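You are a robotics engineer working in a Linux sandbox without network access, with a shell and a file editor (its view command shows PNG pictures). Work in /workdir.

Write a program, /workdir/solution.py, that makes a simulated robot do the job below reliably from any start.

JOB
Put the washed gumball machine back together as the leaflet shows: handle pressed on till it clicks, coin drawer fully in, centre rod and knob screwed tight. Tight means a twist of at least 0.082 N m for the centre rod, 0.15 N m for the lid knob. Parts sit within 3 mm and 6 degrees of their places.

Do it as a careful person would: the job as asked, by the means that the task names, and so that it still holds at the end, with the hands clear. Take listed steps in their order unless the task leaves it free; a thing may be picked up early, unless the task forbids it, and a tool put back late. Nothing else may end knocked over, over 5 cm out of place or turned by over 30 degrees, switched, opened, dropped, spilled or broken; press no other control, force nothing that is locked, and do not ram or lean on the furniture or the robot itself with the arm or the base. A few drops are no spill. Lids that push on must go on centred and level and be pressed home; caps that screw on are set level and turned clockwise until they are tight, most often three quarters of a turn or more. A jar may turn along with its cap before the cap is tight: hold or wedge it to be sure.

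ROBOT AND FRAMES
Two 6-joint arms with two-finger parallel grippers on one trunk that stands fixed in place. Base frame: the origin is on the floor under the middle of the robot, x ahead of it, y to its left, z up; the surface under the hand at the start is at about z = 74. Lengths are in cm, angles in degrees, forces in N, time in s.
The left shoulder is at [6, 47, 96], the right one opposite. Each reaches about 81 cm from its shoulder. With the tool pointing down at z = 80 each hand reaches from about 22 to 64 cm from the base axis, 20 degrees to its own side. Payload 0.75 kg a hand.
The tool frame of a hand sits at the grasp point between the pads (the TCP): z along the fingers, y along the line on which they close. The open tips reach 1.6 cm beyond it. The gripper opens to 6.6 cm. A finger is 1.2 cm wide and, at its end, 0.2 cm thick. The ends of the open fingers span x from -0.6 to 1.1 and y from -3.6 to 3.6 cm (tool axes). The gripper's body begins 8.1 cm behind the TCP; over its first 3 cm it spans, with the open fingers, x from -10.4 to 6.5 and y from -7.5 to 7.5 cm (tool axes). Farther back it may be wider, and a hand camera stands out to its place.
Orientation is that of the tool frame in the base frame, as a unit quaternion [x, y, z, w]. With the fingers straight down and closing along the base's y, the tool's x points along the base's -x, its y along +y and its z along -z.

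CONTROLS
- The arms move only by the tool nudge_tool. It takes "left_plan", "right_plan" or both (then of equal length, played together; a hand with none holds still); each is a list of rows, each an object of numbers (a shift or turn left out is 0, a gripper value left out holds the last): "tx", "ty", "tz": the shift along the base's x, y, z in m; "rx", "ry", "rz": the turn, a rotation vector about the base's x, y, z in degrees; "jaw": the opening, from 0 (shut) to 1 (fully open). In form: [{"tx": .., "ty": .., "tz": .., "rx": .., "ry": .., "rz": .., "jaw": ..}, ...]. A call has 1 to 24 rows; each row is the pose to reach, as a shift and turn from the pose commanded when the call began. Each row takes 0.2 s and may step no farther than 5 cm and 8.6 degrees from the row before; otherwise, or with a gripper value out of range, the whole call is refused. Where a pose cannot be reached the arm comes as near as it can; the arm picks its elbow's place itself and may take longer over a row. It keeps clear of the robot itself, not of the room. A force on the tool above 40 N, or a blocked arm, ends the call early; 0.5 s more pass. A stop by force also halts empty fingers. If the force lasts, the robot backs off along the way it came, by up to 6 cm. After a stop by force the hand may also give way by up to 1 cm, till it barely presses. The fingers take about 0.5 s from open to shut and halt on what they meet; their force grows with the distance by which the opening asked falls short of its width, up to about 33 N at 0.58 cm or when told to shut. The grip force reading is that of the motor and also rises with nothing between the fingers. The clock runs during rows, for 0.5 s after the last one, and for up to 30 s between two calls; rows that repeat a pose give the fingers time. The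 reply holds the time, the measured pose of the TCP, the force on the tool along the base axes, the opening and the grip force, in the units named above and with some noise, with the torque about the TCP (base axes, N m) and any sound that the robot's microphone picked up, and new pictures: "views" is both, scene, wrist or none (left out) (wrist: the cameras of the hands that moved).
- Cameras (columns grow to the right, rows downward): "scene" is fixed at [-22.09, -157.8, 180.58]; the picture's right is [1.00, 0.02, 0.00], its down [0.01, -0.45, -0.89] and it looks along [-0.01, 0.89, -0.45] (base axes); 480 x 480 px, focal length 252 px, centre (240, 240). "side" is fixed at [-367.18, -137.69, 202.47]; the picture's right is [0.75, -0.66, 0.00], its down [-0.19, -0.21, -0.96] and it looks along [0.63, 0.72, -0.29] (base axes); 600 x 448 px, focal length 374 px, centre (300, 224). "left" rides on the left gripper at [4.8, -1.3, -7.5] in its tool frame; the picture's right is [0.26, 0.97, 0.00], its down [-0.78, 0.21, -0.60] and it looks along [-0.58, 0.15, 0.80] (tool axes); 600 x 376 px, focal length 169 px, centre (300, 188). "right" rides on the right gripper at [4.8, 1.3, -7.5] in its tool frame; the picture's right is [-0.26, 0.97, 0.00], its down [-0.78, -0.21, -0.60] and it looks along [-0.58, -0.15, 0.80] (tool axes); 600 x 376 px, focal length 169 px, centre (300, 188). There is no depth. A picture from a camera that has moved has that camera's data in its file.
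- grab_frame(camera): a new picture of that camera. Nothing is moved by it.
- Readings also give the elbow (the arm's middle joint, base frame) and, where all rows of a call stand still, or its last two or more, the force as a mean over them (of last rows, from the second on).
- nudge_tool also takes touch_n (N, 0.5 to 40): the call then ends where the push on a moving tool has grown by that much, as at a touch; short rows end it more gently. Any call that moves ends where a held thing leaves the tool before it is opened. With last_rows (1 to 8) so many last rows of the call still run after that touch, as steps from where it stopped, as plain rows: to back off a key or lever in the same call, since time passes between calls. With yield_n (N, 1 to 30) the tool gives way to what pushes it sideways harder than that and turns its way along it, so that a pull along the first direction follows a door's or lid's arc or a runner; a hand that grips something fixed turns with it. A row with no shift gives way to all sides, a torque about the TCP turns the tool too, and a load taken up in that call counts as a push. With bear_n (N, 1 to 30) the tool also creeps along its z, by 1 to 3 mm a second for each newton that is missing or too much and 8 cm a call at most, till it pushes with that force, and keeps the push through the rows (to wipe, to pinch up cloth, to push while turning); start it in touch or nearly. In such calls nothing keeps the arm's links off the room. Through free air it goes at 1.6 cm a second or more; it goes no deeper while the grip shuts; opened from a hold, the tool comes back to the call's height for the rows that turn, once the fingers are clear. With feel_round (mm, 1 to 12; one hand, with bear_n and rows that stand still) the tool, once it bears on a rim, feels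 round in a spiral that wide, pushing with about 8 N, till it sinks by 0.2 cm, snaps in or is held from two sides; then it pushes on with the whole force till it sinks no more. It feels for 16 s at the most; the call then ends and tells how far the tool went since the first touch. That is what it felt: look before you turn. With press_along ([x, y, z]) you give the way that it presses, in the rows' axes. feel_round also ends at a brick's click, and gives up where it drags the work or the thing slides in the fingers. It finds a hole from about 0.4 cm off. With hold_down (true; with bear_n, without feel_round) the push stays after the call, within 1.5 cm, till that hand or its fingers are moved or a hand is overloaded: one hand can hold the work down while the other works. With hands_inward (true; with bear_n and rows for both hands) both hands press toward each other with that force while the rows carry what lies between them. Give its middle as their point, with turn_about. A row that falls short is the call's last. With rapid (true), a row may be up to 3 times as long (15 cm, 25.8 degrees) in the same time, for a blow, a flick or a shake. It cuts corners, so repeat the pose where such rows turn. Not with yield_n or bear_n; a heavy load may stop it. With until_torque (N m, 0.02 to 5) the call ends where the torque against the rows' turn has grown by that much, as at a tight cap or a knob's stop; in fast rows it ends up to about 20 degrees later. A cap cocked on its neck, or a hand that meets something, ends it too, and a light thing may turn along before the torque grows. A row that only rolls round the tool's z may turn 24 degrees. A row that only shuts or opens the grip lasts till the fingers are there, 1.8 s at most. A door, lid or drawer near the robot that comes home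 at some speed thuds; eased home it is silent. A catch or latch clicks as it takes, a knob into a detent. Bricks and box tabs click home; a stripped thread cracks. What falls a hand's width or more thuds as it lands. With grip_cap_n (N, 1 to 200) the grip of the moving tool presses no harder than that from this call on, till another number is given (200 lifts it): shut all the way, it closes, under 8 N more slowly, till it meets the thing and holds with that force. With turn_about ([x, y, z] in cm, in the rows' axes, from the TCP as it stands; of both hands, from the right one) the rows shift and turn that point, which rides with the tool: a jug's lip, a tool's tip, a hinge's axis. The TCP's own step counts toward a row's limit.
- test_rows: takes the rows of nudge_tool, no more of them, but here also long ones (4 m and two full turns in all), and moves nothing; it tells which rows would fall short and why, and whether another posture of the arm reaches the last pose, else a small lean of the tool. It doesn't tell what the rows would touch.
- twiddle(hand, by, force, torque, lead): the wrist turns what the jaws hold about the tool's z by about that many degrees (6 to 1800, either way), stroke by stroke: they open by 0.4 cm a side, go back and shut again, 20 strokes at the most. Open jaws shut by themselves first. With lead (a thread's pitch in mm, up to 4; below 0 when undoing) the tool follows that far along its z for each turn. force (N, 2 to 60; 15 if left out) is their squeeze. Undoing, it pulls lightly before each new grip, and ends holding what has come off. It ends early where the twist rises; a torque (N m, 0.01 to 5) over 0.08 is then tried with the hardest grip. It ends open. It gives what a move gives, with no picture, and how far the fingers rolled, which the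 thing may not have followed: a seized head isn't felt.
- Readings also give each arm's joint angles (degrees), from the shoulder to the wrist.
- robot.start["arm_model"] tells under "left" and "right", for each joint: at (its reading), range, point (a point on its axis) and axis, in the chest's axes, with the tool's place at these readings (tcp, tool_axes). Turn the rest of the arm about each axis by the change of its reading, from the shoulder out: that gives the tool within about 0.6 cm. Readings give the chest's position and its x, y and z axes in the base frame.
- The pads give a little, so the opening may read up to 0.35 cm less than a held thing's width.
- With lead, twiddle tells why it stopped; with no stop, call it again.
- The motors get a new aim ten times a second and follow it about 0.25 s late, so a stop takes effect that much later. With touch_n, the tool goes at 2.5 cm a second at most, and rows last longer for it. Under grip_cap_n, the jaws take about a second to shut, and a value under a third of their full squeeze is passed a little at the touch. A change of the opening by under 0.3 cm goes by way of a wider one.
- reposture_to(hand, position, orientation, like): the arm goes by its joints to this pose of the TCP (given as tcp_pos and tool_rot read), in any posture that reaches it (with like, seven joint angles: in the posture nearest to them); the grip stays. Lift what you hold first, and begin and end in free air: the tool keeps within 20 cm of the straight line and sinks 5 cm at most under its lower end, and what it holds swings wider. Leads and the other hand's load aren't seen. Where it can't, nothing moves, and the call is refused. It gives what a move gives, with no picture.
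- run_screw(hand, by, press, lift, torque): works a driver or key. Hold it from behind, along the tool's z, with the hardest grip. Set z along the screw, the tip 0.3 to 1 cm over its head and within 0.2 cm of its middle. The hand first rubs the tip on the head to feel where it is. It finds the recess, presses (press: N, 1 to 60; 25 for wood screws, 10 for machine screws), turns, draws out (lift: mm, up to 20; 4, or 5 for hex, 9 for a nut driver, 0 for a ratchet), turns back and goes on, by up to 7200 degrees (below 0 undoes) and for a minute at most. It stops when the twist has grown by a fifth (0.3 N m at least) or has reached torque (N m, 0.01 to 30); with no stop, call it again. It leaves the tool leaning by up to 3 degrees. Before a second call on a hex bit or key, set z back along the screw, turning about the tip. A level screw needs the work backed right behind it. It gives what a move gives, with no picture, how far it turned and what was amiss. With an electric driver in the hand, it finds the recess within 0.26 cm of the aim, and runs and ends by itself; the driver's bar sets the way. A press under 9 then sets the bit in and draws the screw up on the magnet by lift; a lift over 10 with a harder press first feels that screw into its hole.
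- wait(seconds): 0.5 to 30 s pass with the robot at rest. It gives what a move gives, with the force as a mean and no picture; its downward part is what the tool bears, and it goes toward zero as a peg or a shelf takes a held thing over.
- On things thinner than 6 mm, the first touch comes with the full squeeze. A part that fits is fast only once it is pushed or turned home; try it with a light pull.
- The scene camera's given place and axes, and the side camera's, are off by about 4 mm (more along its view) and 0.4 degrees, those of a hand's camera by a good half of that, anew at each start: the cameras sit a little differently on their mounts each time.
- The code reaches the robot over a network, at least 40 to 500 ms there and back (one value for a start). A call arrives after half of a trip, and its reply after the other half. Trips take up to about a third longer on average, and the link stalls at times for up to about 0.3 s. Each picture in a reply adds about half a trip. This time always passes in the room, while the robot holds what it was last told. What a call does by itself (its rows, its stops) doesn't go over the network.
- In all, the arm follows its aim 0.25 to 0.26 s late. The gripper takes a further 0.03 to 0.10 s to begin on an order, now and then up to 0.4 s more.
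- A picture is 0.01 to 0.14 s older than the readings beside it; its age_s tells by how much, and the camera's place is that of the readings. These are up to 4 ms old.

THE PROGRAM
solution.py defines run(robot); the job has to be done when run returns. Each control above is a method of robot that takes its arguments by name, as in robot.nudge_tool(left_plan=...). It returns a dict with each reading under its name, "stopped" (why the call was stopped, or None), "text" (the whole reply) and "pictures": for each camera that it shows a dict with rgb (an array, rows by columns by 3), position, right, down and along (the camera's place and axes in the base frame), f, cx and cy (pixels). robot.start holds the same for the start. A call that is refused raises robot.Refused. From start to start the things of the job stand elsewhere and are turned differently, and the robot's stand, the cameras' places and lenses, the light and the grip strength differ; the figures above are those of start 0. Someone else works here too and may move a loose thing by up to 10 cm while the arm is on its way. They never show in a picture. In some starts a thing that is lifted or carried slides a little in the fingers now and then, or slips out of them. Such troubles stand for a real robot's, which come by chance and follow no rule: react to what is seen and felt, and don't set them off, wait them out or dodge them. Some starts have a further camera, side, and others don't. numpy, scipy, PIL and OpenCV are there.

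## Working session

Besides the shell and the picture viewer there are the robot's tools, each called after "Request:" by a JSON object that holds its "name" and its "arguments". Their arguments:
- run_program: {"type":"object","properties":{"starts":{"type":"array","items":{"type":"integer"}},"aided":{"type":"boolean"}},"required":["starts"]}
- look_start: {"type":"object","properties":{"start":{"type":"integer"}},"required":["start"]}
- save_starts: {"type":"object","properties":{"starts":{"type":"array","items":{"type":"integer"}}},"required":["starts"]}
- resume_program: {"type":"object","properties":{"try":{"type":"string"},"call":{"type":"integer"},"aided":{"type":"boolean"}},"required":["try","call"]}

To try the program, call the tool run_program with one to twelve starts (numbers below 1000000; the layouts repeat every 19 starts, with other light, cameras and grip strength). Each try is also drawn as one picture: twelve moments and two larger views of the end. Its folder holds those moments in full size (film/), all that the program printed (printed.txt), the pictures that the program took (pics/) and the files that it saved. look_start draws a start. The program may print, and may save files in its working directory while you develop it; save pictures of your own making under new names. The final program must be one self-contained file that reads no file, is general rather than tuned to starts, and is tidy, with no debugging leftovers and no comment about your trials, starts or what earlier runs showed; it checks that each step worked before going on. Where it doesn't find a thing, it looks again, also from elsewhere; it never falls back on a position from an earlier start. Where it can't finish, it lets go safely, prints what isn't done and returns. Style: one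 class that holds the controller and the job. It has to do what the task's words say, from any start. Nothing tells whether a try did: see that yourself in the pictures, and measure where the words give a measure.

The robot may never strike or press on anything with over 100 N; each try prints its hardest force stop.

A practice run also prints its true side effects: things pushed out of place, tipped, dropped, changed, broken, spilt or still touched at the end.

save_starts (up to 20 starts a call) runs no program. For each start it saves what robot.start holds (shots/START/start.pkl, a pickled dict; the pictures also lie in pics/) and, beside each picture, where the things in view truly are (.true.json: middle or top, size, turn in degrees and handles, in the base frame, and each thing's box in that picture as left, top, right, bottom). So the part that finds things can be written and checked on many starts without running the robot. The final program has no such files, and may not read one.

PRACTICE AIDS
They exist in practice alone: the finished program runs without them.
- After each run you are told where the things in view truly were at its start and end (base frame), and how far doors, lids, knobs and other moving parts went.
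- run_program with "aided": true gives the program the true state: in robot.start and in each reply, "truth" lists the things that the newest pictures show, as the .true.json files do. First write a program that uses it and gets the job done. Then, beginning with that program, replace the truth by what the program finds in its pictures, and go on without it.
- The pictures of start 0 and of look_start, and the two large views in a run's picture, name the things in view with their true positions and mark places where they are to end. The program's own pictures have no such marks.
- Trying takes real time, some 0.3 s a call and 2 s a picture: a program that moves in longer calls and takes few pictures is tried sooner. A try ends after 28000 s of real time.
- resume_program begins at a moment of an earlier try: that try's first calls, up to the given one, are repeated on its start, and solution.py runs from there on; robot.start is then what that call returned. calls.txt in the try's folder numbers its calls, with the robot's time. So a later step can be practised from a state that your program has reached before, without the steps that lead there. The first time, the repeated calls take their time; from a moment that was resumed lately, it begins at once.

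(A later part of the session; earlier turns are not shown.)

```bash
cd /workdir && cat src/g_core.py
```

```text
# ---------------------------------------------------------------- the controller and the job

ARM_DOUBT = np.r_[1.5, 1.5, 1.5, 3, 3, 3, 0, 0.05, 0.3, 0.5, 0.5, 0, 0.04, 0.04, 0.06, 0.2, 0.2, 0.2] + 1e-4
READING_NOISE = spread(0.04, 0.15)
STILL, SLID = spread(0.05, 0.005, 0.05, 0.08, 1.2, 0.08), spread(0.25, 0.02, 0.25, 0.5, 4, 0.5)  # doubts of a held part's pose
SIDE_PARTS = ('drawer', 'chute', 'plate', 'handle')
TIGHT = dict(rod=0.082, knob=0.15)  # N m
SWEEP = 9  # how far the machine reaches from its axis
PARKED = np.array([5, -35, 105, 0, 90, 0.])


class Assembler:
    """Finds the parts, calibrates the arms on them, and assembles the machine. A step that fails raises RuntimeError."""

    def __init__(self, robot):
        self.robot = robot
        self.random = np.random.default_rng(1)
        self.arms = {side: SimpleNamespace(side=side, errors=slice(18 * k, 18 * k + 18), held=None, friction=np.c_[np.zeros(6), PLAY],
                                           friction_doubt=np.diag([0.25, 0.1]) * PLAY[:, None, None] ** 2)
                     for k, side in enumerate(SIDES)}
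        self.take_readings(robot.start)
        self.guess = np.r_[np.zeros(36), TABLE]
        self.guess_doubt = np.r_[ARM_DOUBT, ARM_DOUBT, 0.3]
        self.estimate, self.covariance = self.guess.copy(), np.diag(self.guess_doubt ** 2)
        self.sightings, self.spots, self.fitted, self.ignored = [], {}, [], []
        self.machine = PARTS['body'].model
        for arm in self.arms.values():
            arm.aim, arm.aim_known = arm.read, False
            self.find_mount(arm, robot.start['pictures'][arm.side])

    # ------------------------------------------------------------ readings and plain moves

    def take_readings(self, reply):
        self.reply = reply
        for side, arm in self.arms.items():
            arm.read, arm.gap = read_angles(side, reply), reply[side + '_finger_gap']

    def angles(self, arm, read=None):
        return true_angles(arm.side, self.estimate[arm.errors], arm.read if read is None else read)

    def readings_for(self, arm, q):
        return q - (self.angles(arm, q) - q)

    def tool(self, arm):
        return tool_at(arm.side, self.angles(arm))

    def other(self, arm):
        return next(a for a in self.arms.values() if a is not arm)

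    def command(self, control, arm, **arguments):
        """Calls a control that moves the arm by itself, after which its aim is known only roughly."""
        self.take_readings(getattr(self.robot, control)(**arguments))
        arm.aim, arm.aim_known = arm.read, False
        if arm.held and ('left the tool' in (self.reply['stopped'] or '') or arm.gap < arm.held_gap - 0.8):
            name, arm.held = arm.held, None
            self.new_spot(name, self.tool(arm) @ arm.hold, (3, 3, 40))
            raise RuntimeError('the %s slipped out of the fingers' % PARTS[name].title)

    def send(self, arm, aims, gap=None, **options):
        """Rows that aim the joints at these readings. Tells whether they ran to their end."""
        corners = np.r_[[arm.aim], aims]
        poses = tool_at(arm.side, corners)
        steps = step_between(poses[:-1], poses[1:])
        pieces = np.maximum(norm(steps[:, :3]) / 4.8, norm(steps[:, 3:]) / 8.3).astype(int) + 1
        aims = np.concatenate([np.linspace(a, b, n + 1)[1:] for a, b, n in zip(corners, aims, pieces)])
        for rows in np.array_split(aims, -(-len(aims) // 24)):
            origin, poses = tool_at(arm.side, arm.aim), tool_at(arm.side, rows)
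            steps = np.c_[(poses[:, :3, 3] - origin[:3, 3]) / 100, rotvec(poses @ inverse(origin))]
            plan = [dict(zip(('tx', 'ty', 'tz', 'rx', 'ry', 'rz'), step.tolist())) for step in steps]
            if gap is not None:
                plan[0]['jaw'], gap = float(np.clip(gap / OPEN, 0, 1)), None
            known = arm.aim_known
            self.command('nudge_tool', arm, **{arm.side + '_plan': plan}, **options)
            if self.reply['stopped']:
                return False
            arm.aim, arm.aim_known = rows[-1], known
        return True

    def slack(self, arm, q):
        """By how much the joints' aim must differ from their readings for the arm to bear only itself."""
        return arm.friction[:, 0] + DROOP * gravity_loads(arm.side, q)

    def follow(self, arm, path, gap=None, free=True):
        """Moves through rows of joint angles, each aim leading by the friction that the joint has to overcome."""
        readings, way, ways = self.readings_for(arm, path), np.zeros(6), []
        steps = np.diff(np.r_[[arm.read], readings], axis=0)
        for step, ahead in zip(steps, np.cumsum(steps[::-1], 0)[::-1]):
            way = np.where(np.abs(step) + np.abs(ahead) > 0.03, np.sign(step), way)
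            ways.append(way)
        play = arm.friction[:, 1] + DRAG * np.abs(gravity_loads(arm.side, readings))
        aims = readings + self.slack(arm, readings) + np.array(ways) * play
        rest = readings[-1] + self.slack(arm, readings[-1])
        done = self.send(arm, np.r_[aims, aims[-1:], aims[-1:], [rest]], gap)
        if done and free:
            self.learn_friction(arm, way, readings[-1] - arm.read, np.abs(steps).sum(0))
        return done

    def learn_friction(self, arm, way, shortfall, distance):
        """Kalman step for the middle and half width of each joint's dead band."""
        doubt = arm.friction_doubt + np.diag([1, 0.3]) * (PLAY ** 2 * (0.01 + 0.08 * min(distance.max() / 20, 1)))[:, None, None]
        slope = np.stack([np.abs(way), way], 1)
        cross = (doubt @ slope[..., None])[..., 0]
        gain = cross / (dot(slope, cross) + 0.13 ** 2 + (0.1 * min(distance.max() / 10, 1)) ** 2)[:, None]
        arm.friction += gain * np.clip(shortfall, -0.6, 0.6)[:, None]
        arm.friction[:, 1] = np.clip(arm.friction[:, 1], 0.2 * PLAY, 2 * PLAY)
        arm.friction_doubt = doubt - gain[:, :, None] * cross[:, None]

    def paced(self, arm, corners, pace):
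        """Rows along a line through joint space, at most pace cm apart, that start and end gently."""
        part = np.linspace(0, 1, 41)[1:, None]
        q = np.concatenate([corners[:1]] + [a + part * (b - a) for a, b in zip(corners, corners[1:])])
        tools = tool_at(arm.side, q)
        steps = step_between(tools[:-1], tools[1:])
        rows = np.max([norm(steps[:, :3]) / pace, norm(steps[:, 3:]) / min(2 * pace, 6.5),
                       np.abs(np.diff(q, axis=0)).max(1) / 8], 0)
        rows = np.r_[0, np.cumsum(rows + 1e-9)]
        count = int(np.ceil(rows[-1])) + 2 * (rows[-1] > 1.5)
        speed = np.minimum(np.minimum(np.arange(1, count + 1), np.arange(count, 0, -1)) / 3, 1)
        at = np.cumsum(speed) / speed.sum() * rows[-1]
        return np.stack([np.interp(at, rows, joint) for joint in q.T], 1)

    def line(self, arm, start, end, q=None):
        """Joint angles along a straight line of the tool."""
        step = step_between(start, end)
        count = int(max(norm(step[:3]) / 2, norm(step[3:]) / 6)) + 2
        path = [self.angles(arm) if q is None else q]
        for tool in moved(start, np.linspace(0, 1, count)[:, None] * step):
            path.append(posture_near(arm.side, tool, path[-1]))
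        return np.array(path[1:])

    def slide(self, arm, tool, pace=1.5, gap=None, free=True):
        """Moves the tool along a straight line."""
        path = self.line(arm, self.tool(arm), tool)
        if leeway(path).min() < -9:
            raise RuntimeError('a short move lies out of reach')
        self.follow(arm, self.paced(arm, path, pace), gap, free)

    def settle(self, arm, tool, point=PINCH, within=0.05, axes=np.eye(3), tries=7, free=True):
        """Corrects the tool's pose till a point of it (tool frame) lies within the given distances along the axes."""
        weights = np.eye(6) / 0.7
        weights[:3, :3] = tool[:3, :3].T @ axes / within
        for _ in range(tries):
            q = self.angles(arm)
            miss = step_between(tool_at(arm.side, q + np.r_[np.zeros((1, 6)), np.eye(6)]) @ pose(point), tool @ pose(point)) @ weights
            if norm(miss[0, :3]) < 1 and norm(miss[0, 3:]) < 1.3:
                break
            slope, effort = (miss[0] - miss[1:]).T, np.diag([0.1, 0.3, 0.3, 0.3, 0.3, 0.3])
            for stiff in (1e4, 0):
                step = np.linalg.solve(slope.T @ slope + effort + np.diag([0, stiff, 0, 0, 0, 0]), slope.T @ miss[0])
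                if norm((miss[0] - slope @ step)[3:]) < 0.9:
                    break
            step = np.where(np.abs(step) < 0.025, 0, step)
            self.follow(arm, self.paced(arm, np.array([q, q + step]), 0.5), free=free)

    def grip(self, arm, gap, force=200):
        """Opens or shuts the fingers without moving the arm."""
        self.send(arm, np.tile(arm.aim, (3, 1)), gap, grip_cap_n=force)

    # ------------------------------------------------------------ calibration
    # The unknowns are each arm's errors, the table's height and the spots (x, y, heading) where parts were seen.

    def new_spot(self, name, place, doubt=(2, 2, 30), lie=None):
        """From now on the part counts as lying about at this pose; earlier sightings stay with its old spot."""
        if lie is None:
            lie = self.spots[name].lie if name in self.spots else np.eye(4)
        flat = place @ inverse(lie)
        values = [flat[0, 3], flat[1, 3], heading(flat)]
        self.spots[name] = SimpleNamespace(at=len(self.estimate) + np.arange(3), lie=lie)
        self.guess, self.estimate = np.r_[self.guess, values], np.r_[self.estimate, values]
        self.guess_doubt = np.r_[self.guess_doubt, doubt]
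        self.covariance = np.pad(self.covariance, (0, 3))
        self.covariance[-3:, -3:] = np.diag(np.square(doubt))

    def where(self, name):
        if name in self.fitted:
            return self.where('body') @ PARTS[name].seat
        x, y, angle = self.estimate[self.spots[name].at]
        return shift(x, y, self.estimate[36]) @ spin(Z, angle) @ self.spots[name].lie

    def camera(self, view):
        arm = self.arms[view.side]
        return moved(tool_at(arm.side, self.angles(arm, view.read)) @ arm.mount, self.estimate[arm.errors][12:])

    def mount(self, arm):
        return moved(arm.mount, self.estimate[arm.errors][12:])

    def expected(self, arm, read, at, lie):
        """Poses of spots in the camera's frame, their slopes by the unknowns that matter, and those unknowns."""
        unknowns = np.c_[np.tile(np.r_[arm.errors, 36], (len(at), 1)), at]
        v = self.estimate[unknowns] + np.r_[np.zeros((1, 22)), np.eye(22)][:, None] * 0.01
        camera = moved(tool_at(arm.side, true_angles(arm.side, v, read)) @ arm.mount, v[..., 12:18])
        seen = inverse(camera) @ shift(v[..., 19], v[..., 20], v[..., 18]) @ spin(Z, v[..., 21]) @ lie
        return seen[0], np.moveaxis(step_between(seen[0], seen[1:]), 0, -1) / 0.01, unknowns

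    def foresee(self, arm, read, name):
        """Where a part should show in the camera's frame at these readings, and the doubt of that."""
        spot = self.spots[name]
        seen, slope, unknowns = self.expected(arm, read, np.tile(spot.at, (len(read), 1)), spot.lie)
        return seen, slope @ self.covariance[np.ix_(unknowns[0], unknowns[0])] @ np.swapaxes(slope, 1, 2)

    def record(self, view, name, found):
        noise = seen_from(found.seen, READING_NOISE)
        knowledge = found.knowledge @ np.linalg.inv(np.eye(6) + noise @ found.knowledge)
        self.sightings.append(SimpleNamespace(side=view.side, read=view.read, spot=self.spots[name], seen=found.seen,
                                              knowledge=(knowledge + knowledge.T) / 2))
        for _ in range(3):
            self.improve_estimate()

    def improve_estimate(self):
        """One robust Gauss-Newton step over all sightings."""
        normal = np.diag(self.guess_doubt ** -2.0)
        pull = normal @ (self.guess - self.estimate)
        for arm in self.arms.values():
            own = [s for s in self.sightings if s.side == arm.side]
            if not own:
                continue
            seen, slopes, unknowns = self.expected(arm, *(np.array(v) for v in zip(*[(s.read, s.spot.at, s.spot.lie) for s in own])))
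            misses = step_between(seen, np.array([s.seen for s in own]))
            for s, slope, index, miss in zip(own, slopes, unknowns, misses):
                s.misfit = miss @ s.knowledge @ miss
                weight = s.knowledge / (1 + getattr(s, 'tried', 0) * s.misfit / 25)
                s.tried = 1
                normal[np.ix_(index, index)] += slope.T @ weight @ slope
                pull[index] += slope.T @ weight @ miss
        self.covariance = np.linalg.inv(normal)
        self.estimate = self.estimate + self.covariance @ pull

    # ------------------------------------------------------------ looking

    def view_of(self, arm, picture):
        return SimpleNamespace(side=arm.side, read=posture_near(arm.side, given_pose(picture) @ arm.given_tool, arm.read),
                               focal=picture['f'], centre=np.array([picture['cx'], picture['cy']]) - 0.5,
                               image=cv2.GaussianBlur(picture['rgb'].astype(np.float32), (0, 0), 0.6),
                               mask=np.zeros(picture['rgb'].shape[:2], np.uint8))

    def find_mount(self, arm, picture):
        tool = arm.given_tool = inverse(given_pose(picture)) @ tool_at(arm.side, arm.read)
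        found = fit(self.view_of(arm, picture), sampled(finger_shape(arm.gap), 0.15), tool, seen_from(tool, spread(0.25, 0.2)))
        arm.mount = inverse(found.seen if found.worth > 0.5 else tool)

    def picture(self, arm):
        view = self.view_of(arm, self.robot.grab_frame(camera=arm.side)['pictures'][arm.side])
        view.mask = finger_mask(view, self.mount(arm), arm.gap)
        return view

    def blockers(self, view, name):
        """Triangles, in the camera's frame, of the other parts that may stand in front of this one."""
        arm, back = self.arms[view.side], inverse(self.camera(view))
        faces = [NO_FACES]
        if arm.held not in (None, name):
            faces.append(carry(inverse(self.mount(arm)) @ arm.hold, PARTS[arm.held].model['faces']))
        target = (inverse(self.mount(arm)) @ arm.hold if arm.held == name else back @ self.where(name))[:3, 3]
        for other in self.lying():
            seen = back @ self.where(other)
            if other != name and norm(np.cross(seen[:3, 3], unit(target))) < 14 and seen[2, 3] < target[2] + 12:
                faces.append(carry(seen, self.model_of(other)['faces']))
        return np.concatenate(faces)

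    def model_of(self, name):
        return self.machine if name == 'body' else PARTS[name].model

    def lying(self):
        """The parts that lie on the table."""
        held = [arm.held for arm in self.arms.values()]
        return [name for name in self.spots if name not in held and name not in self.fitted]

    def measure(self, view, name):
        """Fits a part on the table in a picture. Gives its pose as this camera sees it, or None if it is not there."""
        seen, doubt = (v[0] for v in self.foresee(self.arms[view.side], view.read[None], name))
        found = fit(view, self.model_of(name), seen, 2 * (doubt + seen_from(seen, READING_NOISE)), self.blockers(view, name))
        if found.worth < 0.42:
            return None
        self.record(view, name, found)
        return self.camera(view) @ found.seen

    def fit_held(self, view, hold, doubt):
        """Fits the held part; doubt is the covariance of its pose about the fingertips, in the tool's axes."""
        arm = self.arms[view.side]
        found = fit(view, self.model_of(arm.held), inverse(self.mount(arm)) @ hold, seen_from(pose(-PINCH) @ hold, doubt),
                    self.blockers(view, arm.held))
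        found.hold = self.mount(arm) @ found.seen
        return found

    def measure_held(self, view, doubt=STILL):
        """Updates how the part sits in the hand. If it fits worse than it did, it may have slid or swivelled in the pinch."""
        arm = self.arms[view.side]
        best = self.fit_held(view, arm.hold, doubt)
        if best.worth < arm.clearness - 0.06:
            swivels = pose(PINCH) @ spin(Y, np.array([0, -7, 7, -15, 15, -25, 25])) @ pose(-PINCH)
            other = max((self.fit_held(view, swivel @ arm.hold, SLID + doubt) for swivel in swivels), key=lambda found: found.worth)
            best = other if other.worth > best.worth + 0.03 else best
        if best.worth > 0.36:
            arm.hold, arm.clearness = best.hold, max(best.worth, 0.5 * (arm.clearness + best.worth), 0.6)
        return best.worth > 0.36

    # ------------------------------------------------------------ keeping clear

    def obstacles(self, skip=(), close=None, body=None):
        """Poses and blocks of the table, the robot's stand, what stands behind the parts, and the parts.
        With close, the fingers' ends may come near the table and the parts so named; body puts the machine elsewhere."""
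        blocks = [(shift(z=self.estimate[36]), solid(200, 200, (-50, 0)), close is not None and 'close'),
                  (np.eye(4), solid((-30, 19), 67, (0, 84)), None), (self.backdrop, solid((0, 60), 100, 60), None)]
        blocks += [(pose(shoulder(side)), disc(8, -15, 6), 'base') for side in SIDES]
        machine = ['body'] + self.fitted if body is not None else []
        return blocks + [(body @ PARTS[name].seat if name in machine else self.where(name), block, name in (close or ()) and 'close')
                         for name in self.lying() + self.fitted if name not in (*skip, *self.ignored) for block in PARTS[name].solids]

    def balls(self, arm, gap=None):
        """Balls that cover the hand and what it holds, in the tool's frame."""
        balls = hand_balls(arm.side, arm.gap if gap is None else gap)
        if arm.held:
            load = balls_of(PARTS[arm.held].solids)
            balls = np.r_[balls, np.c_[carry(arm.hold, load[:, :3]), load[:, 3]]]
        return balls

    def clearance(self, arm, q, balls, obstacles, alone=False):
        """For each posture, the middles of the arm's balls and how far each is from touching anything."""
        middles, radii = arm_balls(arm.side, q, balls)
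        room = np.full(middles.shape[:-1], 30.0)
        low, high = middles.reshape(-1, 3).min(0), middles.reshape(-1, 3).max(0)
        for place, block, kind in obstacles:
            middle = carry(place, block.middle)
            if norm(middle - np.clip(middle, low, high)) < norm(block.half) + 9:
                own = slice(6 * (kind == 'close'), len(balls) if kind == 'base' else None)
                room[..., own] = np.minimum(room[..., own], distance_to(block, carry(inverse(place), middles[..., own, :])))
        if not alone:
            other = self.other(arm)
            theirs, sizes = arm_balls(other.side, self.angles(other), self.balls(other))
            near = norm(theirs - np.clip(theirs, low, high)) < 16
            if near.any():
                room = np.minimum(room, (norm(middles[..., None, :] - theirs[near]) - sizes[near]).min(-1) - 1)
        return middles, room - radii

    def route(self, arm, goal, balls, care=1.0):
        """Corners of a free path through joint space, found in a road map whose roads are checked as needed."""
        start, obstacles = self.angles(arm), self.obstacles()
        ends, end_room = self.clearance(arm, np.array([start, goal]), balls, obstacles)
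        margin = care * np.where(balls_are_fine(balls), 1.8, 2.5)
        lean = angle_between(tool_at(arm.side, np.array([start, goal]))[:, :3, :3] @ arm.hold[:3, 2], Z).max() if arm.held else 0

        def free(q):
            middles, room = self.clearance(arm, q, balls, obstacles)
            needed = np.minimum(margin, (end_room - 0.15 / care + 0.15 * care * norm(middles[:, None] - ends)).min(1))
            upright = arm.held not in TOP_HEAVY or angle_between(tool_at(arm.side, q)[:, :3, :3] @ arm.hold[:3, 2], Z) < lean + 15
            return (room >= needed).all(1) & upright

        tools = tool_at(arm.side, np.array([start, goal]))
        nodes = [start, goal]
        for part, up, back in product((0, 0.33, 0.67, 1), (0, 3, 7, 12, 18, 26), (0, 7, 15)):
            q = start + part * (goal - start)
            tool = pose(tools[0, :3, 3] + part * (tools[1, :3, 3] - tools[0, :3, 3]), tool_at(arm.side, q)[:3, :3])
            if arm.held in TOP_HEAVY and lean < 20:
                top = tool[:3, :3] @ arm.hold[:3, 2]
                tool[:3, :3] = turn(np.degrees(np.cross(top, Z))) @ tool[:3, :3]
            tool[:3, 3] += up * Z + back * unit((shoulder(arm.side) - tool[:3, 3]) * (1, 1, 0))
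            nodes.append(posture_near(arm.side, tool, q))
        for end, back, up in product((0, 1), (2, 5, 9), (0, 3, 8)):
            nodes.append(posture_near(arm.side, shift(z=up) @ tools[end] @ shift(z=-back), nodes[end]))
        part = self.random.random((120, 1))
        nodes = np.r_[nodes, start + part * (goal - start) + self.random.normal((0, -15, 0, 0, 0, 0), (15, 15, 20, 25, 25, 30), (120, 6))]
        nodes = np.r_[nodes[:2], [q for q in nodes[2:] if leeway(q) > 1] or np.zeros((0, 6))]
        nodes = nodes[free(nodes) | (np.arange(len(nodes)) < 2)]
        roads = norm((nodes[:, None] - nodes) * (1, 1, 0.8, 0.4, 0.5, 0.3)) + 6 + 25 * (np.outer(nodes[:, 4], nodes[:, 4]) < 0)
        checked = set()
        for _ in range(400):
            way, before = [1], dijkstra(roads, indices=0, return_predecessors=True)[1]
            if before[1] < 0:
                break
            while way[-1]:
                way.append(before[way[-1]])
            for a, b in zip(way, way[1:]):
                if (a, b) not in checked:
                    count = int(roads[a, b] / 1.5) + 2
                    if not free(np.linspace(nodes[a], nodes[b], count)[1:-1]).all():
                        roads[a, b] = roads[b, a] = 0
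                        break
                    checked.add((a, b))
            else:
                return nodes[way[::-1]]
        if care > 0.4:
            return self.route(arm, goal, balls, care * 0.6)
        raise RuntimeError('no free way for the %s arm' % arm.side)

    def travel(self, arm, goal, gap=None):
        """Takes the arm to a posture by a free path."""
        for _ in range(3):
            if not arm.aim_known:
                self.reposture(arm, self.angles(arm))
            corners = self.route(arm, goal, self.balls(arm, max(arm.gap, gap or 0)))
            flips = np.flatnonzero(corners[1:, 4] * corners[:-1, 4] < 0) + 1
            for k, leg in enumerate(np.split(corners, flips)):
                if k:
                    self.reposture(arm, leg[0])
                if len(leg) > 1 and not self.follow(arm, self.paced(arm, np.r_[[self.angles(arm)], leg[1:]], 2.5 if arm.held else 3.5), gap):
                    break
            if np.abs(self.angles(arm) - goal).max() < 8:
                return
        raise RuntimeError('the %s arm did not get where it was sent' % arm.side)

    def reposture(self, arm, q):
        """Goes by the joints, which passes the straight wrist and leaves the aim exactly known."""
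        aim = self.readings_for(arm, q)
        aim += self.slack(arm, aim)
        tool = tool_at(arm.side, aim)
        try:
            self.command('reposture_to', arm, hand=arm.side, position=tool[:3, 3].tolist(),
                         orientation=Rotation.from_matrix(tool[:3, :3]).as_quat().tolist(), like=np.insert(aim, 2, 0).tolist())
        except self.robot.Refused:
            raise RuntimeError('the %s arm cannot change its posture' % arm.side) from None
        if not self.reply['stopped']:
            arm.aim, arm.aim_known = aim, True

    def park(self, arm):
        if np.abs(self.angles(arm) - PARKED).max() > 8:
            self.travel(arm, PARKED)

    def effort(self, arm, q):
        """Cost of a posture: the way there, and lack of room for the joints."""
        return (0.02 * norm((q - self.angles(arm)) * (1, 1, 1, 0.6, 0.6, 0.5)) + 3 * np.exp(-np.maximum(leeway(q), 0) / 8)
                + 3 * (q[..., 4] < 0) + 0.00015 * q[..., 3] ** 2)

    def viewpoints(self, arm, target, distances, slopes, azimuths=np.arange(0, 360, 30), margin=2.0):
        """Postures from which the camera has the target in the free part of its picture, and their lines of sight."""
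        distance, slope, azimuth, roll = grid(distances, slopes, azimuths, np.arange(0, 360, 30))
        camera = pose(target) @ spin(Z, azimuth) @ spin(Y, 90 + np.array(slope)) @ spin(Z, roll) @ shift(z=-distance)
        tools = camera @ spin(X, -24) @ inverse(self.mount(arm))
        q = postures(arm.side, tools)[0]
        good = np.flatnonzero((leeway(q) > 4) & (tools[:, 2, 2] < -0.2))
        if len(good):
            good = good[self.clearance(arm, q[good], self.balls(arm), self.obstacles())[1].min(1) > margin]
        return q[good], camera[good, :3, 3]
```

```bash
cd /workdir && cat src/h_planning.py src/i_handling.py src/j_fitting.py
```

```text
    # ------------------------------------------------------------ choosing grasps and places

    def stances(self, arm, name, places, choice, way=4 * Z, close=(), body=None, careful=True):
        """For each place of a part and each grasp: the postures at it, backed off from it and shifted by way, and their cost."""
        tools = places[:, None] @ choice.tool
        q = postures(arm.side, np.stack([tools, tools @ shift(z=-4), pose(np.reshape(way, (-1, 1, 3))) @ tools], 2))
        room = np.where(np.nan_to_num(np.abs(q - q[..., :1, :]).max((-1, -2)), nan=99) < 60, leeway(q).min(-1), -99)
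        cost = 4 * np.exp(-np.maximum(room, 0) / 9) + 3 * (q[..., 0, 4] < 0) + 0.0001 * q[..., 0, 3] ** 2
        cost = np.where(room > 1.5, cost, np.inf)
        q, cost = np.where((cost[0] <= cost[1])[..., None, None], q[0], q[1]), cost.min(0)
        obstacles = self.obstacles([name], close, body) if careful else self.obstacles(PARTS, ())[1:]
        for opening in np.unique(choice.opening):
            good = np.isfinite(cost) & (choice.opening == opening)
            if good.any():
                free = self.clearance(arm, q[good], hand_balls(arm.side, opening), obstacles, alone=True)[1].min((1, 2))
                cost[good] += np.where(free > 0.2, 3 * np.exp(-np.maximum(free, 0) / 0.7), np.inf)
        return q, cost

    def fittings(self, arm, name, body):
        """For each final grasp of a part: the best turn of its seat, the posture before it, and the cost."""
        choice, way, depth, turns = GRASPS[name][GRASPS[name].final], ENTRIES[name].way, ENTRIES[name].depth, seats(name)
        q, cost = self.stances(arm, name, body @ turns, choice, body[:3, :3] @ way * (depth + 2), ['body'] + self.fitted, body)
        cost[self.room_for(name, body @ pose(np.outer([0, depth / 2, depth + 2], way)) @ turns[0], ['body'] + self.fitted).min() < 0.4] = np.inf
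        if name in TIGHT:
            cost += np.nan_to_num(SIDES[arm.side] * q[..., 0, 5] / 150 + 1)
        best, each = cost.argmin(0), np.arange(len(choice))
        return turns[best], q[best, each, 2], cost[best, each] + choice.cost

    def plan_fitting(self, name, body, places=None):
        """For each place of a part, the cheapest way to take it from there into the machine in one grasp."""
        places, choice = self.where(name)[None] if places is None else places, GRASPS[name][GRASPS[name].final]
        plans = [SimpleNamespace(cost=np.inf)] * len(places)
        for arm in self.arms.values():
            turns, there, cost = self.fittings(arm, name, body)
            good = np.flatnonzero(np.isfinite(cost))
            q, total = self.stances(arm, name, places, choice[good]) if len(good) else ((), ())
            for n, row in enumerate(total):
                k = (row + cost[good]).argmin()
                if row[k] + cost[good[k]] < plans[n].cost:
                    plans[n] = SimpleNamespace(arm=arm, grasp=choice[good[k]], before=q[n, k, 1], seat=turns[good[k]],
                                               there=there[good[k]], cost=row[k] + cost[good[k]])
        return plans

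    def room_for(self, name, places, skip=()):
        """How far a part would be from other things at each of these places."""
        balls = balls_of(PARTS[name].solids)
        points = carry(places, balls[:, :3])
        return np.min([(distance_to(block, carry(inverse(place), points)) - balls[:, 3]).min(-1)
                       for place, block, _ in self.obstacles([name, *skip])[1:]], 0)

    def on_table(self, places):
        return np.array([cv2.pointPolygonTest(self.work_area, (x, y), False) >= 0 for x, y in places[:, :2, 3].tolist()])

    def plan_move(self, name, body, avoid=()):
        """The best way to put a part down elsewhere, from where it can go into the machine; avoid lists poses of the body."""
        count, lie = 700, self.spots[name].lie
        low, high = self.work_area.reshape(-1, 2).min(0), self.work_area.reshape(-1, 2).max(0)
        x, y = self.random.uniform(low, high, (count, 2)).T
        places = shift(x, y, self.estimate[36]) @ spin(Z, self.random.uniform(0, 360, count)) @ lie
        room = self.room_for(name, places)
        for other in avoid:
            room = np.minimum(room, norm((places - other)[:, :2, 3]) - SWEEP - PARTS[name].reach)
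        far = np.min([norm(places[:, :2, 3] - shoulder(side)[:2]) for side in SIDES], 0)
        keep = np.flatnonzero((room > 1.5) & (far < 62) & self.on_table(places))[:9000 // len(GRASPS[name])]
        places, plans = places[keep], []
        later = np.minimum([plan.cost for plan in self.plan_fitting(name, body, places)], 14 + 0.1 * np.abs(places[:, 1, 3]))
        later += 3 * np.exp(-room[keep] / 2) + 0.02 * norm((places - self.where(name))[:, :3, 3])
        for arm in self.arms.values():
            q, cost = (v[0] for v in self.stances(arm, name, self.where(name)[None], GRASPS[name]))
            cost += GRASPS[name].cost
            good = np.argsort(cost)[:min(np.isfinite(cost).sum(), 24)]
            if len(good) and len(places):
                there, total = self.stances(arm, name, places, GRASPS[name][good])
                total += cost[good] + later[:, None]
                n, k = np.unravel_index(total.argmin(), total.shape)
                plans.append(SimpleNamespace(arm=arm, grasp=GRASPS[name][good[k]], before=q[good[k], 1], target=places[n],
                                             there=there[n, k, 2], cost=total[n, k]))
        return min(plans, key=lambda plan: plan.cost, default=SimpleNamespace(cost=np.inf))

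    def ease_of_fitting(self, name, bodies):
        """Rough cost of fitting a part for each pose of the body, with a price for having to put it down on the way."""
        choice, way, depth, costs = GRASPS[name][GRASPS[name].final], ENTRIES[name].way, ENTRIES[name].depth, []
        for arm in self.arms.values():
            taking = np.minimum(self.stances(arm, name, self.where(name)[None], choice)[1], 5)
            fitting = self.stances(arm, name, bodies @ PARTS[name].seat, choice, bodies[:, :3, :3] @ way * (depth + 2), careful=False)[1]
            costs.append((taking + fitting + choice.cost).min(1))
        return np.minimum(np.min(costs, 0), 30)

    def in_the_way(self, bodies):
        """For each loose part, whether the body with what is fitted to it would touch it at these poses."""
        balls = np.concatenate([np.c_[carry(PARTS[name].seat, b[:, :3]), b[:, 3]] for name in ['body'] + self.fitted
                                for b in [balls_of(PARTS[name].solids)]])
        balls = balls[balls[:, 2] < 4]
        points = carry(bodies, balls[:, :3])
        return {name: np.min([(distance_to(block, carry(inverse(self.where(name)), points)) - balls[:, 3]).min(-1)
                              for block in PARTS[name].solids], 0) < (2.5 if name == 'globe' else 1.3)
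                for name in self.lying() if name != 'body'}

    def plan_station(self, names):
        """Where the body should stand for fitting these parts: its poses on the way there, and the parts in that way."""
        now, sides = self.where('body'), [name for name in names if name in SIDE_PARTS]
        x, y, angle = grid(np.arange(31, 58, 2.5), np.arange(-21, 22, 3.5), np.arange(-180, 180, 15) if sides else [0, -20, 20])
        steps = np.r_[np.zeros((1, 3)), np.c_[x - now[0, 3], y - now[1, 3], angle]]
        bodies = shift(*steps[:, :2].T) @ now @ spin(Z, steps[:, 2])
        near, far = np.sort([norm(bodies[:, :2, 3] - shoulder(side)[:2]) for side in SIDES], 0)
        cost = (np.maximum(near - 51, 0) ** 2 / 6 + np.maximum(far - 59, 0) ** 2 / 20) * (0.25 if sides else 1)
        cost += 0.04 * norm(steps[:, :2]) + 0.006 * np.abs(steps[:, 2]) + 2 * steps.any(1) + 99 * (steps.any(1) & ~self.on_table(bodies))
        for name in SIDE_PARTS:
            if name not in self.fitted:
                cost += self.ease_of_fitting(name, bodies) * (1 if name in names else 0.15)
        blocked = self.in_the_way(bodies)
        rough = cost + sum((20 if name in ('rest', 'rod') else 2.5) * hit for name, hit in blocked.items()) * steps.any(1)
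        best = SimpleNamespace(cost=np.inf)
        for k in np.argsort(rough)[:120]:
            if rough[k] >= best.cost:
                break
            part = np.linspace(0, 1, 2 + int(norm(steps[k, :2]) / 1.5 + abs(steps[k, 2]) / 10))
            for turned in (part, np.clip(2 * part - 1, 0, 1), np.clip(2 * part, 0, 1)):
                way = shift(*np.outer(steps[k, :2], part)) @ now @ spin(Z, turned * steps[k, 2])
                hits = [name for name, hit in self.in_the_way(way).items() if hit[1:].sum() > hit[0] * min(3, len(way) - 1)] if k else []
                total = cost[k] + sum(20 if name in ('rest', 'rod') else 2.5 for name in hits)
                if total < best.cost:
                    self.ignored = hits
                    total += sum(12 * (min(self.fittings(arm, name, bodies[k])[2].min() for arm in self.arms.values()) > 8) for name in sides)
                    self.ignored = []
                if total < best.cost:
                    best = SimpleNamespace(cost=total, way=way if k else way[:1], hits=hits)
        return best

    def plan_drag(self, way):
        """The grasp on the body's wall that takes it farthest along its way."""
        plans = []
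        choice = GRASPS['body']
        choice = choice[choice.tool[:, 1, 3] > -3] if 'chute' in self.fitted else choice
        for arm in self.arms.values():
            q, cost = self.stances(arm, 'body', way, choice, way=Z, close=self.fitted, careful=False)
            cost[0] = self.stances(arm, 'body', way[:1], choice, way=Z, close=self.fitted)[1][0]
            smooth = np.abs(np.diff(q[:, :, 0], axis=0, prepend=q[:1, :, 0])).max(-1) < 40
            good = np.cumprod(np.isfinite(cost) & smooth, 0).astype(bool)
            total = np.where(good, cost, 0).max(0) + choice.cost + 30 * (1 - good.mean(0)) + 99 * ~good[1]
            k = total.argmin()
            plans.append(SimpleNamespace(arm=arm, grasp=choice[k], before=q[0, k, 1], way=way[good[:, k]], cost=total[k]))
        return min(plans, key=lambda plan: plan.cost)

    # ------------------------------------------------------------ picking up and putting down

    def sight(self, arm, name, doubt=None):
        """Takes a picture and gives the part's pose; doubt tells how far it may have been pushed since the last look."""
        if doubt:
            self.new_spot(name, self.where(name), doubt)
        view = arm.view = self.picture(arm)
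        if arm.held and not self.measure_held(view):
            raise RuntimeError('the %s is not in the hand as it was' % PARTS[arm.held].title)
        place = self.measure(view, name)
        if place is None:
            raise RuntimeError('the %s is not where it was' % PARTS[name].title)
        return place

    def take(self, name, plan):
        """Shuts the fingers on a part."""
        arm, grasp = plan.arm, plan.grasp
        self.park(self.other(arm))
        self.travel(arm, plan.before, grasp.opening)
        for back in (1.8, 0):
            place = self.sight(arm, name)
            self.slide(arm, place @ grasp.tool @ shift(z=-back))
        self.settle(arm, place @ grasp.tool, within=0.08, tries=5)
        self.grip(arm, 0)
        if not max(-0.45, 0.05 - grasp.width) < arm.gap - grasp.width < 0.35:
            raise RuntimeError('the %s was missed' % PARTS[name].title)
        arm.held, arm.hold, arm.grasp = name, inverse(self.tool(arm)) @ place, grasp
        arm.held_gap, arm.clearness = arm.gap, 0.6

    def pick(self, name, plan):
        arm = plan.arm
        self.take(name, plan)
        self.slide(arm, shift(z=3) @ self.tool(arm), pace=1, free=False)
        if not self.measure_held(self.picture(arm), spread(0.15, 0.1, 0.15, 2, 4, 2)):
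            raise RuntimeError('the %s is not in the hand' % PARTS[name].title)

    def let_go(self, arm, spare=None, back=4):
        arm.held = None
        self.grip(arm, arm.grasp.opening if spare is None else arm.gap + spare)
        self.slide(arm, self.tool(arm) @ shift(z=-back), free=False)

    def move(self, name, plan):
        """Puts a part down elsewhere on the table."""
        if not np.isfinite(plan.cost):
            raise RuntimeError('the %s is out of reach' % PARTS[name].title)
        arm = plan.arm
        self.pick(name, plan)
        self.travel(arm, posture_near(arm.side, shift(z=3) @ plan.target @ inverse(arm.hold), plan.there))
        self.measure_held(self.picture(arm))
        self.slide(arm, shift(z=0.5) @ plan.target @ inverse(arm.hold), pace=1)
        self.slide(arm, shift(z=-0.2) @ plan.target @ inverse(arm.hold), pace=0.3, free=False)
        self.new_spot(name, self.tool(arm) @ arm.hold, (0.4, 0.4, 4))
        self.let_go(arm)
        self.sight(arm, name)

    def drag(self, plan):
        """Draws the body over the table by its wall; it is too heavy to lift."""
        arm = plan.arm
        self.take('body', plan)
        for leg in np.array_split(plan.way[1:], -(-len(plan.way[1:]) // 5)):
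            hold, path = arm.hold, [self.angles(arm)]
            for place in leg:
                path.append(posture_near(arm.side, place @ inverse(hold), path[-1]))
            self.follow(arm, self.paced(arm, np.array(path), 1), free=False)
            if not self.measure_held(self.picture(arm), spread(0.3, 0.3, 0.1, 1.5, 1.5, 6)):
                break
        now = self.tool(arm) @ arm.hold
        if norm((leg[-1] - now)[:2, 3]) > 0.7:
            self.slide(arm, shift(*1.6 * (leg[-1] - now)[:2, 3]) @ self.tool(arm), pace=1, free=False)
        self.follow(arm, self.angles(arm)[None], free=False)
        self.new_spot('body', self.tool(arm) @ arm.hold, (0.6, 0.6, 6))
        self.let_go(arm)
        self.sight(arm, 'body')

    def bring_body(self, names):
        """Clears the way and drags the body to where these parts are easy to fit."""
        for _ in range(5):
            station = self.plan_station(names)
            if len(station.way) < 2:
                return
            for name in station.hits:
                self.move(name, self.plan_move(name, station.way[-1], station.way))
            plan = self.plan_drag(station.way)
            if len(plan.way) < 2:
                raise RuntimeError('the body is out of reach')
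            self.drag(plan)
            if len(plan.way) == len(station.way):
                return

    def fetch(self, name):
        """Picks a part up so that it can be fitted, putting it down in a better place first if need be."""
        for limit in (7, 10, 14, np.inf):
            plan = self.plan_fitting(name, self.where('body'))[0]
            if plan.cost < limit:
                break
            detour = self.plan_move(name, self.where('body'))
            if plan.cost < detour.cost + 2:
                break
            self.move(name, detour)
        if not np.isfinite(plan.cost):
            raise RuntimeError('no grasp takes the %s into the machine' % PARTS[name].title)
        self.pick(name, plan)
        plan.name, plan.door = name, ENTRIES[name]
        return plan

    # ------------------------------------------------------------ putting parts in
    # A job holds the arm, the part's name, entry (door) and seat, and the body's pose as that arm's camera sees it.

    def aimed(self, job, out, aside=0, tilt=(0, 0, 0)):
        """The tool's pose that has the held part this far out of its seat."""
        nose = carry(job.seat, job.door.nose)
        return job.body @ pose(nose + job.door.way * out + aside, turn(tilt)) @ pose(-nose) @ job.seat @ inverse(job.arm.hold)

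    def offset(self, job):
        """Where the held part's nose is from its place in the seat, in the body's axes."""
        return carry(inverse(job.body) @ self.tool(job.arm) @ job.arm.hold, job.door.nose) - carry(job.seat, job.door.nose)

    def fit_in_machine(self, view, name, place, doubt):
        """Fits a part that should have this pose on or in the machine."""
        camera = self.camera(view)
        found = fit(view, PARTS[name].model, inverse(camera) @ place, doubt, self.blockers(view, name))
        found.place = camera @ found.seen
        return found

    def review(self, job, doubt=(0.15, 0.15, 1.2)):
        """Looks at the held part and the machine."""
        job.body = self.sight(job.arm, 'body', doubt)
        guide = job.door.guide
        if guide != 'body':
            found = self.fit_in_machine(job.arm.view, guide, job.body @ PARTS[guide].seat, spread(0.08, 0.4))
            if found.worth > 0.4:
                job.body = found.place @ inverse(PARTS[guide].seat)

    def present(self, job):
        """Brings the held part up to its entry."""
        arm, first = job.arm, job.door.stages[0]
        job.body = self.where('body')
        self.travel(arm, posture_near(arm.side, self.aimed(job, job.door.depth + 2), job.there))
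        self.review(job, None)
        self.slide(arm, self.aimed(job, job.door.depth + first.out + 0.4, first.aside, first.tilt), pace=1)
        self.review(job, None)

    def enter(self, job, depth):
        """Tries the entry with short, light pushes, each a little aside of the last, till the part goes in."""
        arm, door = job.arm, job.door
        first, last = door.stages[0], door.stages[-1]
        for attempt in range(16):
            a, b = 0.55 * attempt ** 0.55 * np.array([np.cos(2.4 * attempt), np.sin(2.4 * attempt)])
            aside = door.play * (a * np.roll(door.way, 1) + b * np.roll(door.way, 2))
            for step in door.stages[:-1]:
                self.settle(arm, self.aimed(job, depth + step.out, aside + step.aside, step.tilt), carry(arm.hold, door.nose),
                            step.within, job.body[:3, :3], free=step is first)
                self.offset(job)
            self.slide(arm, self.aimed(job, depth + last.out, aside + last.aside, last.tilt), pace=0.2, free=False)
            self.review(job)
            if self.offset(job) @ door.way < depth + 0.45 * last.out:
                return
            self.slide(arm, self.aimed(job, depth + first.out + 0.2, aside + first.aside, first.tilt), pace=0.5, free=False)
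        raise RuntimeError('the %s does not go in' % PARTS[job.name].title)
```

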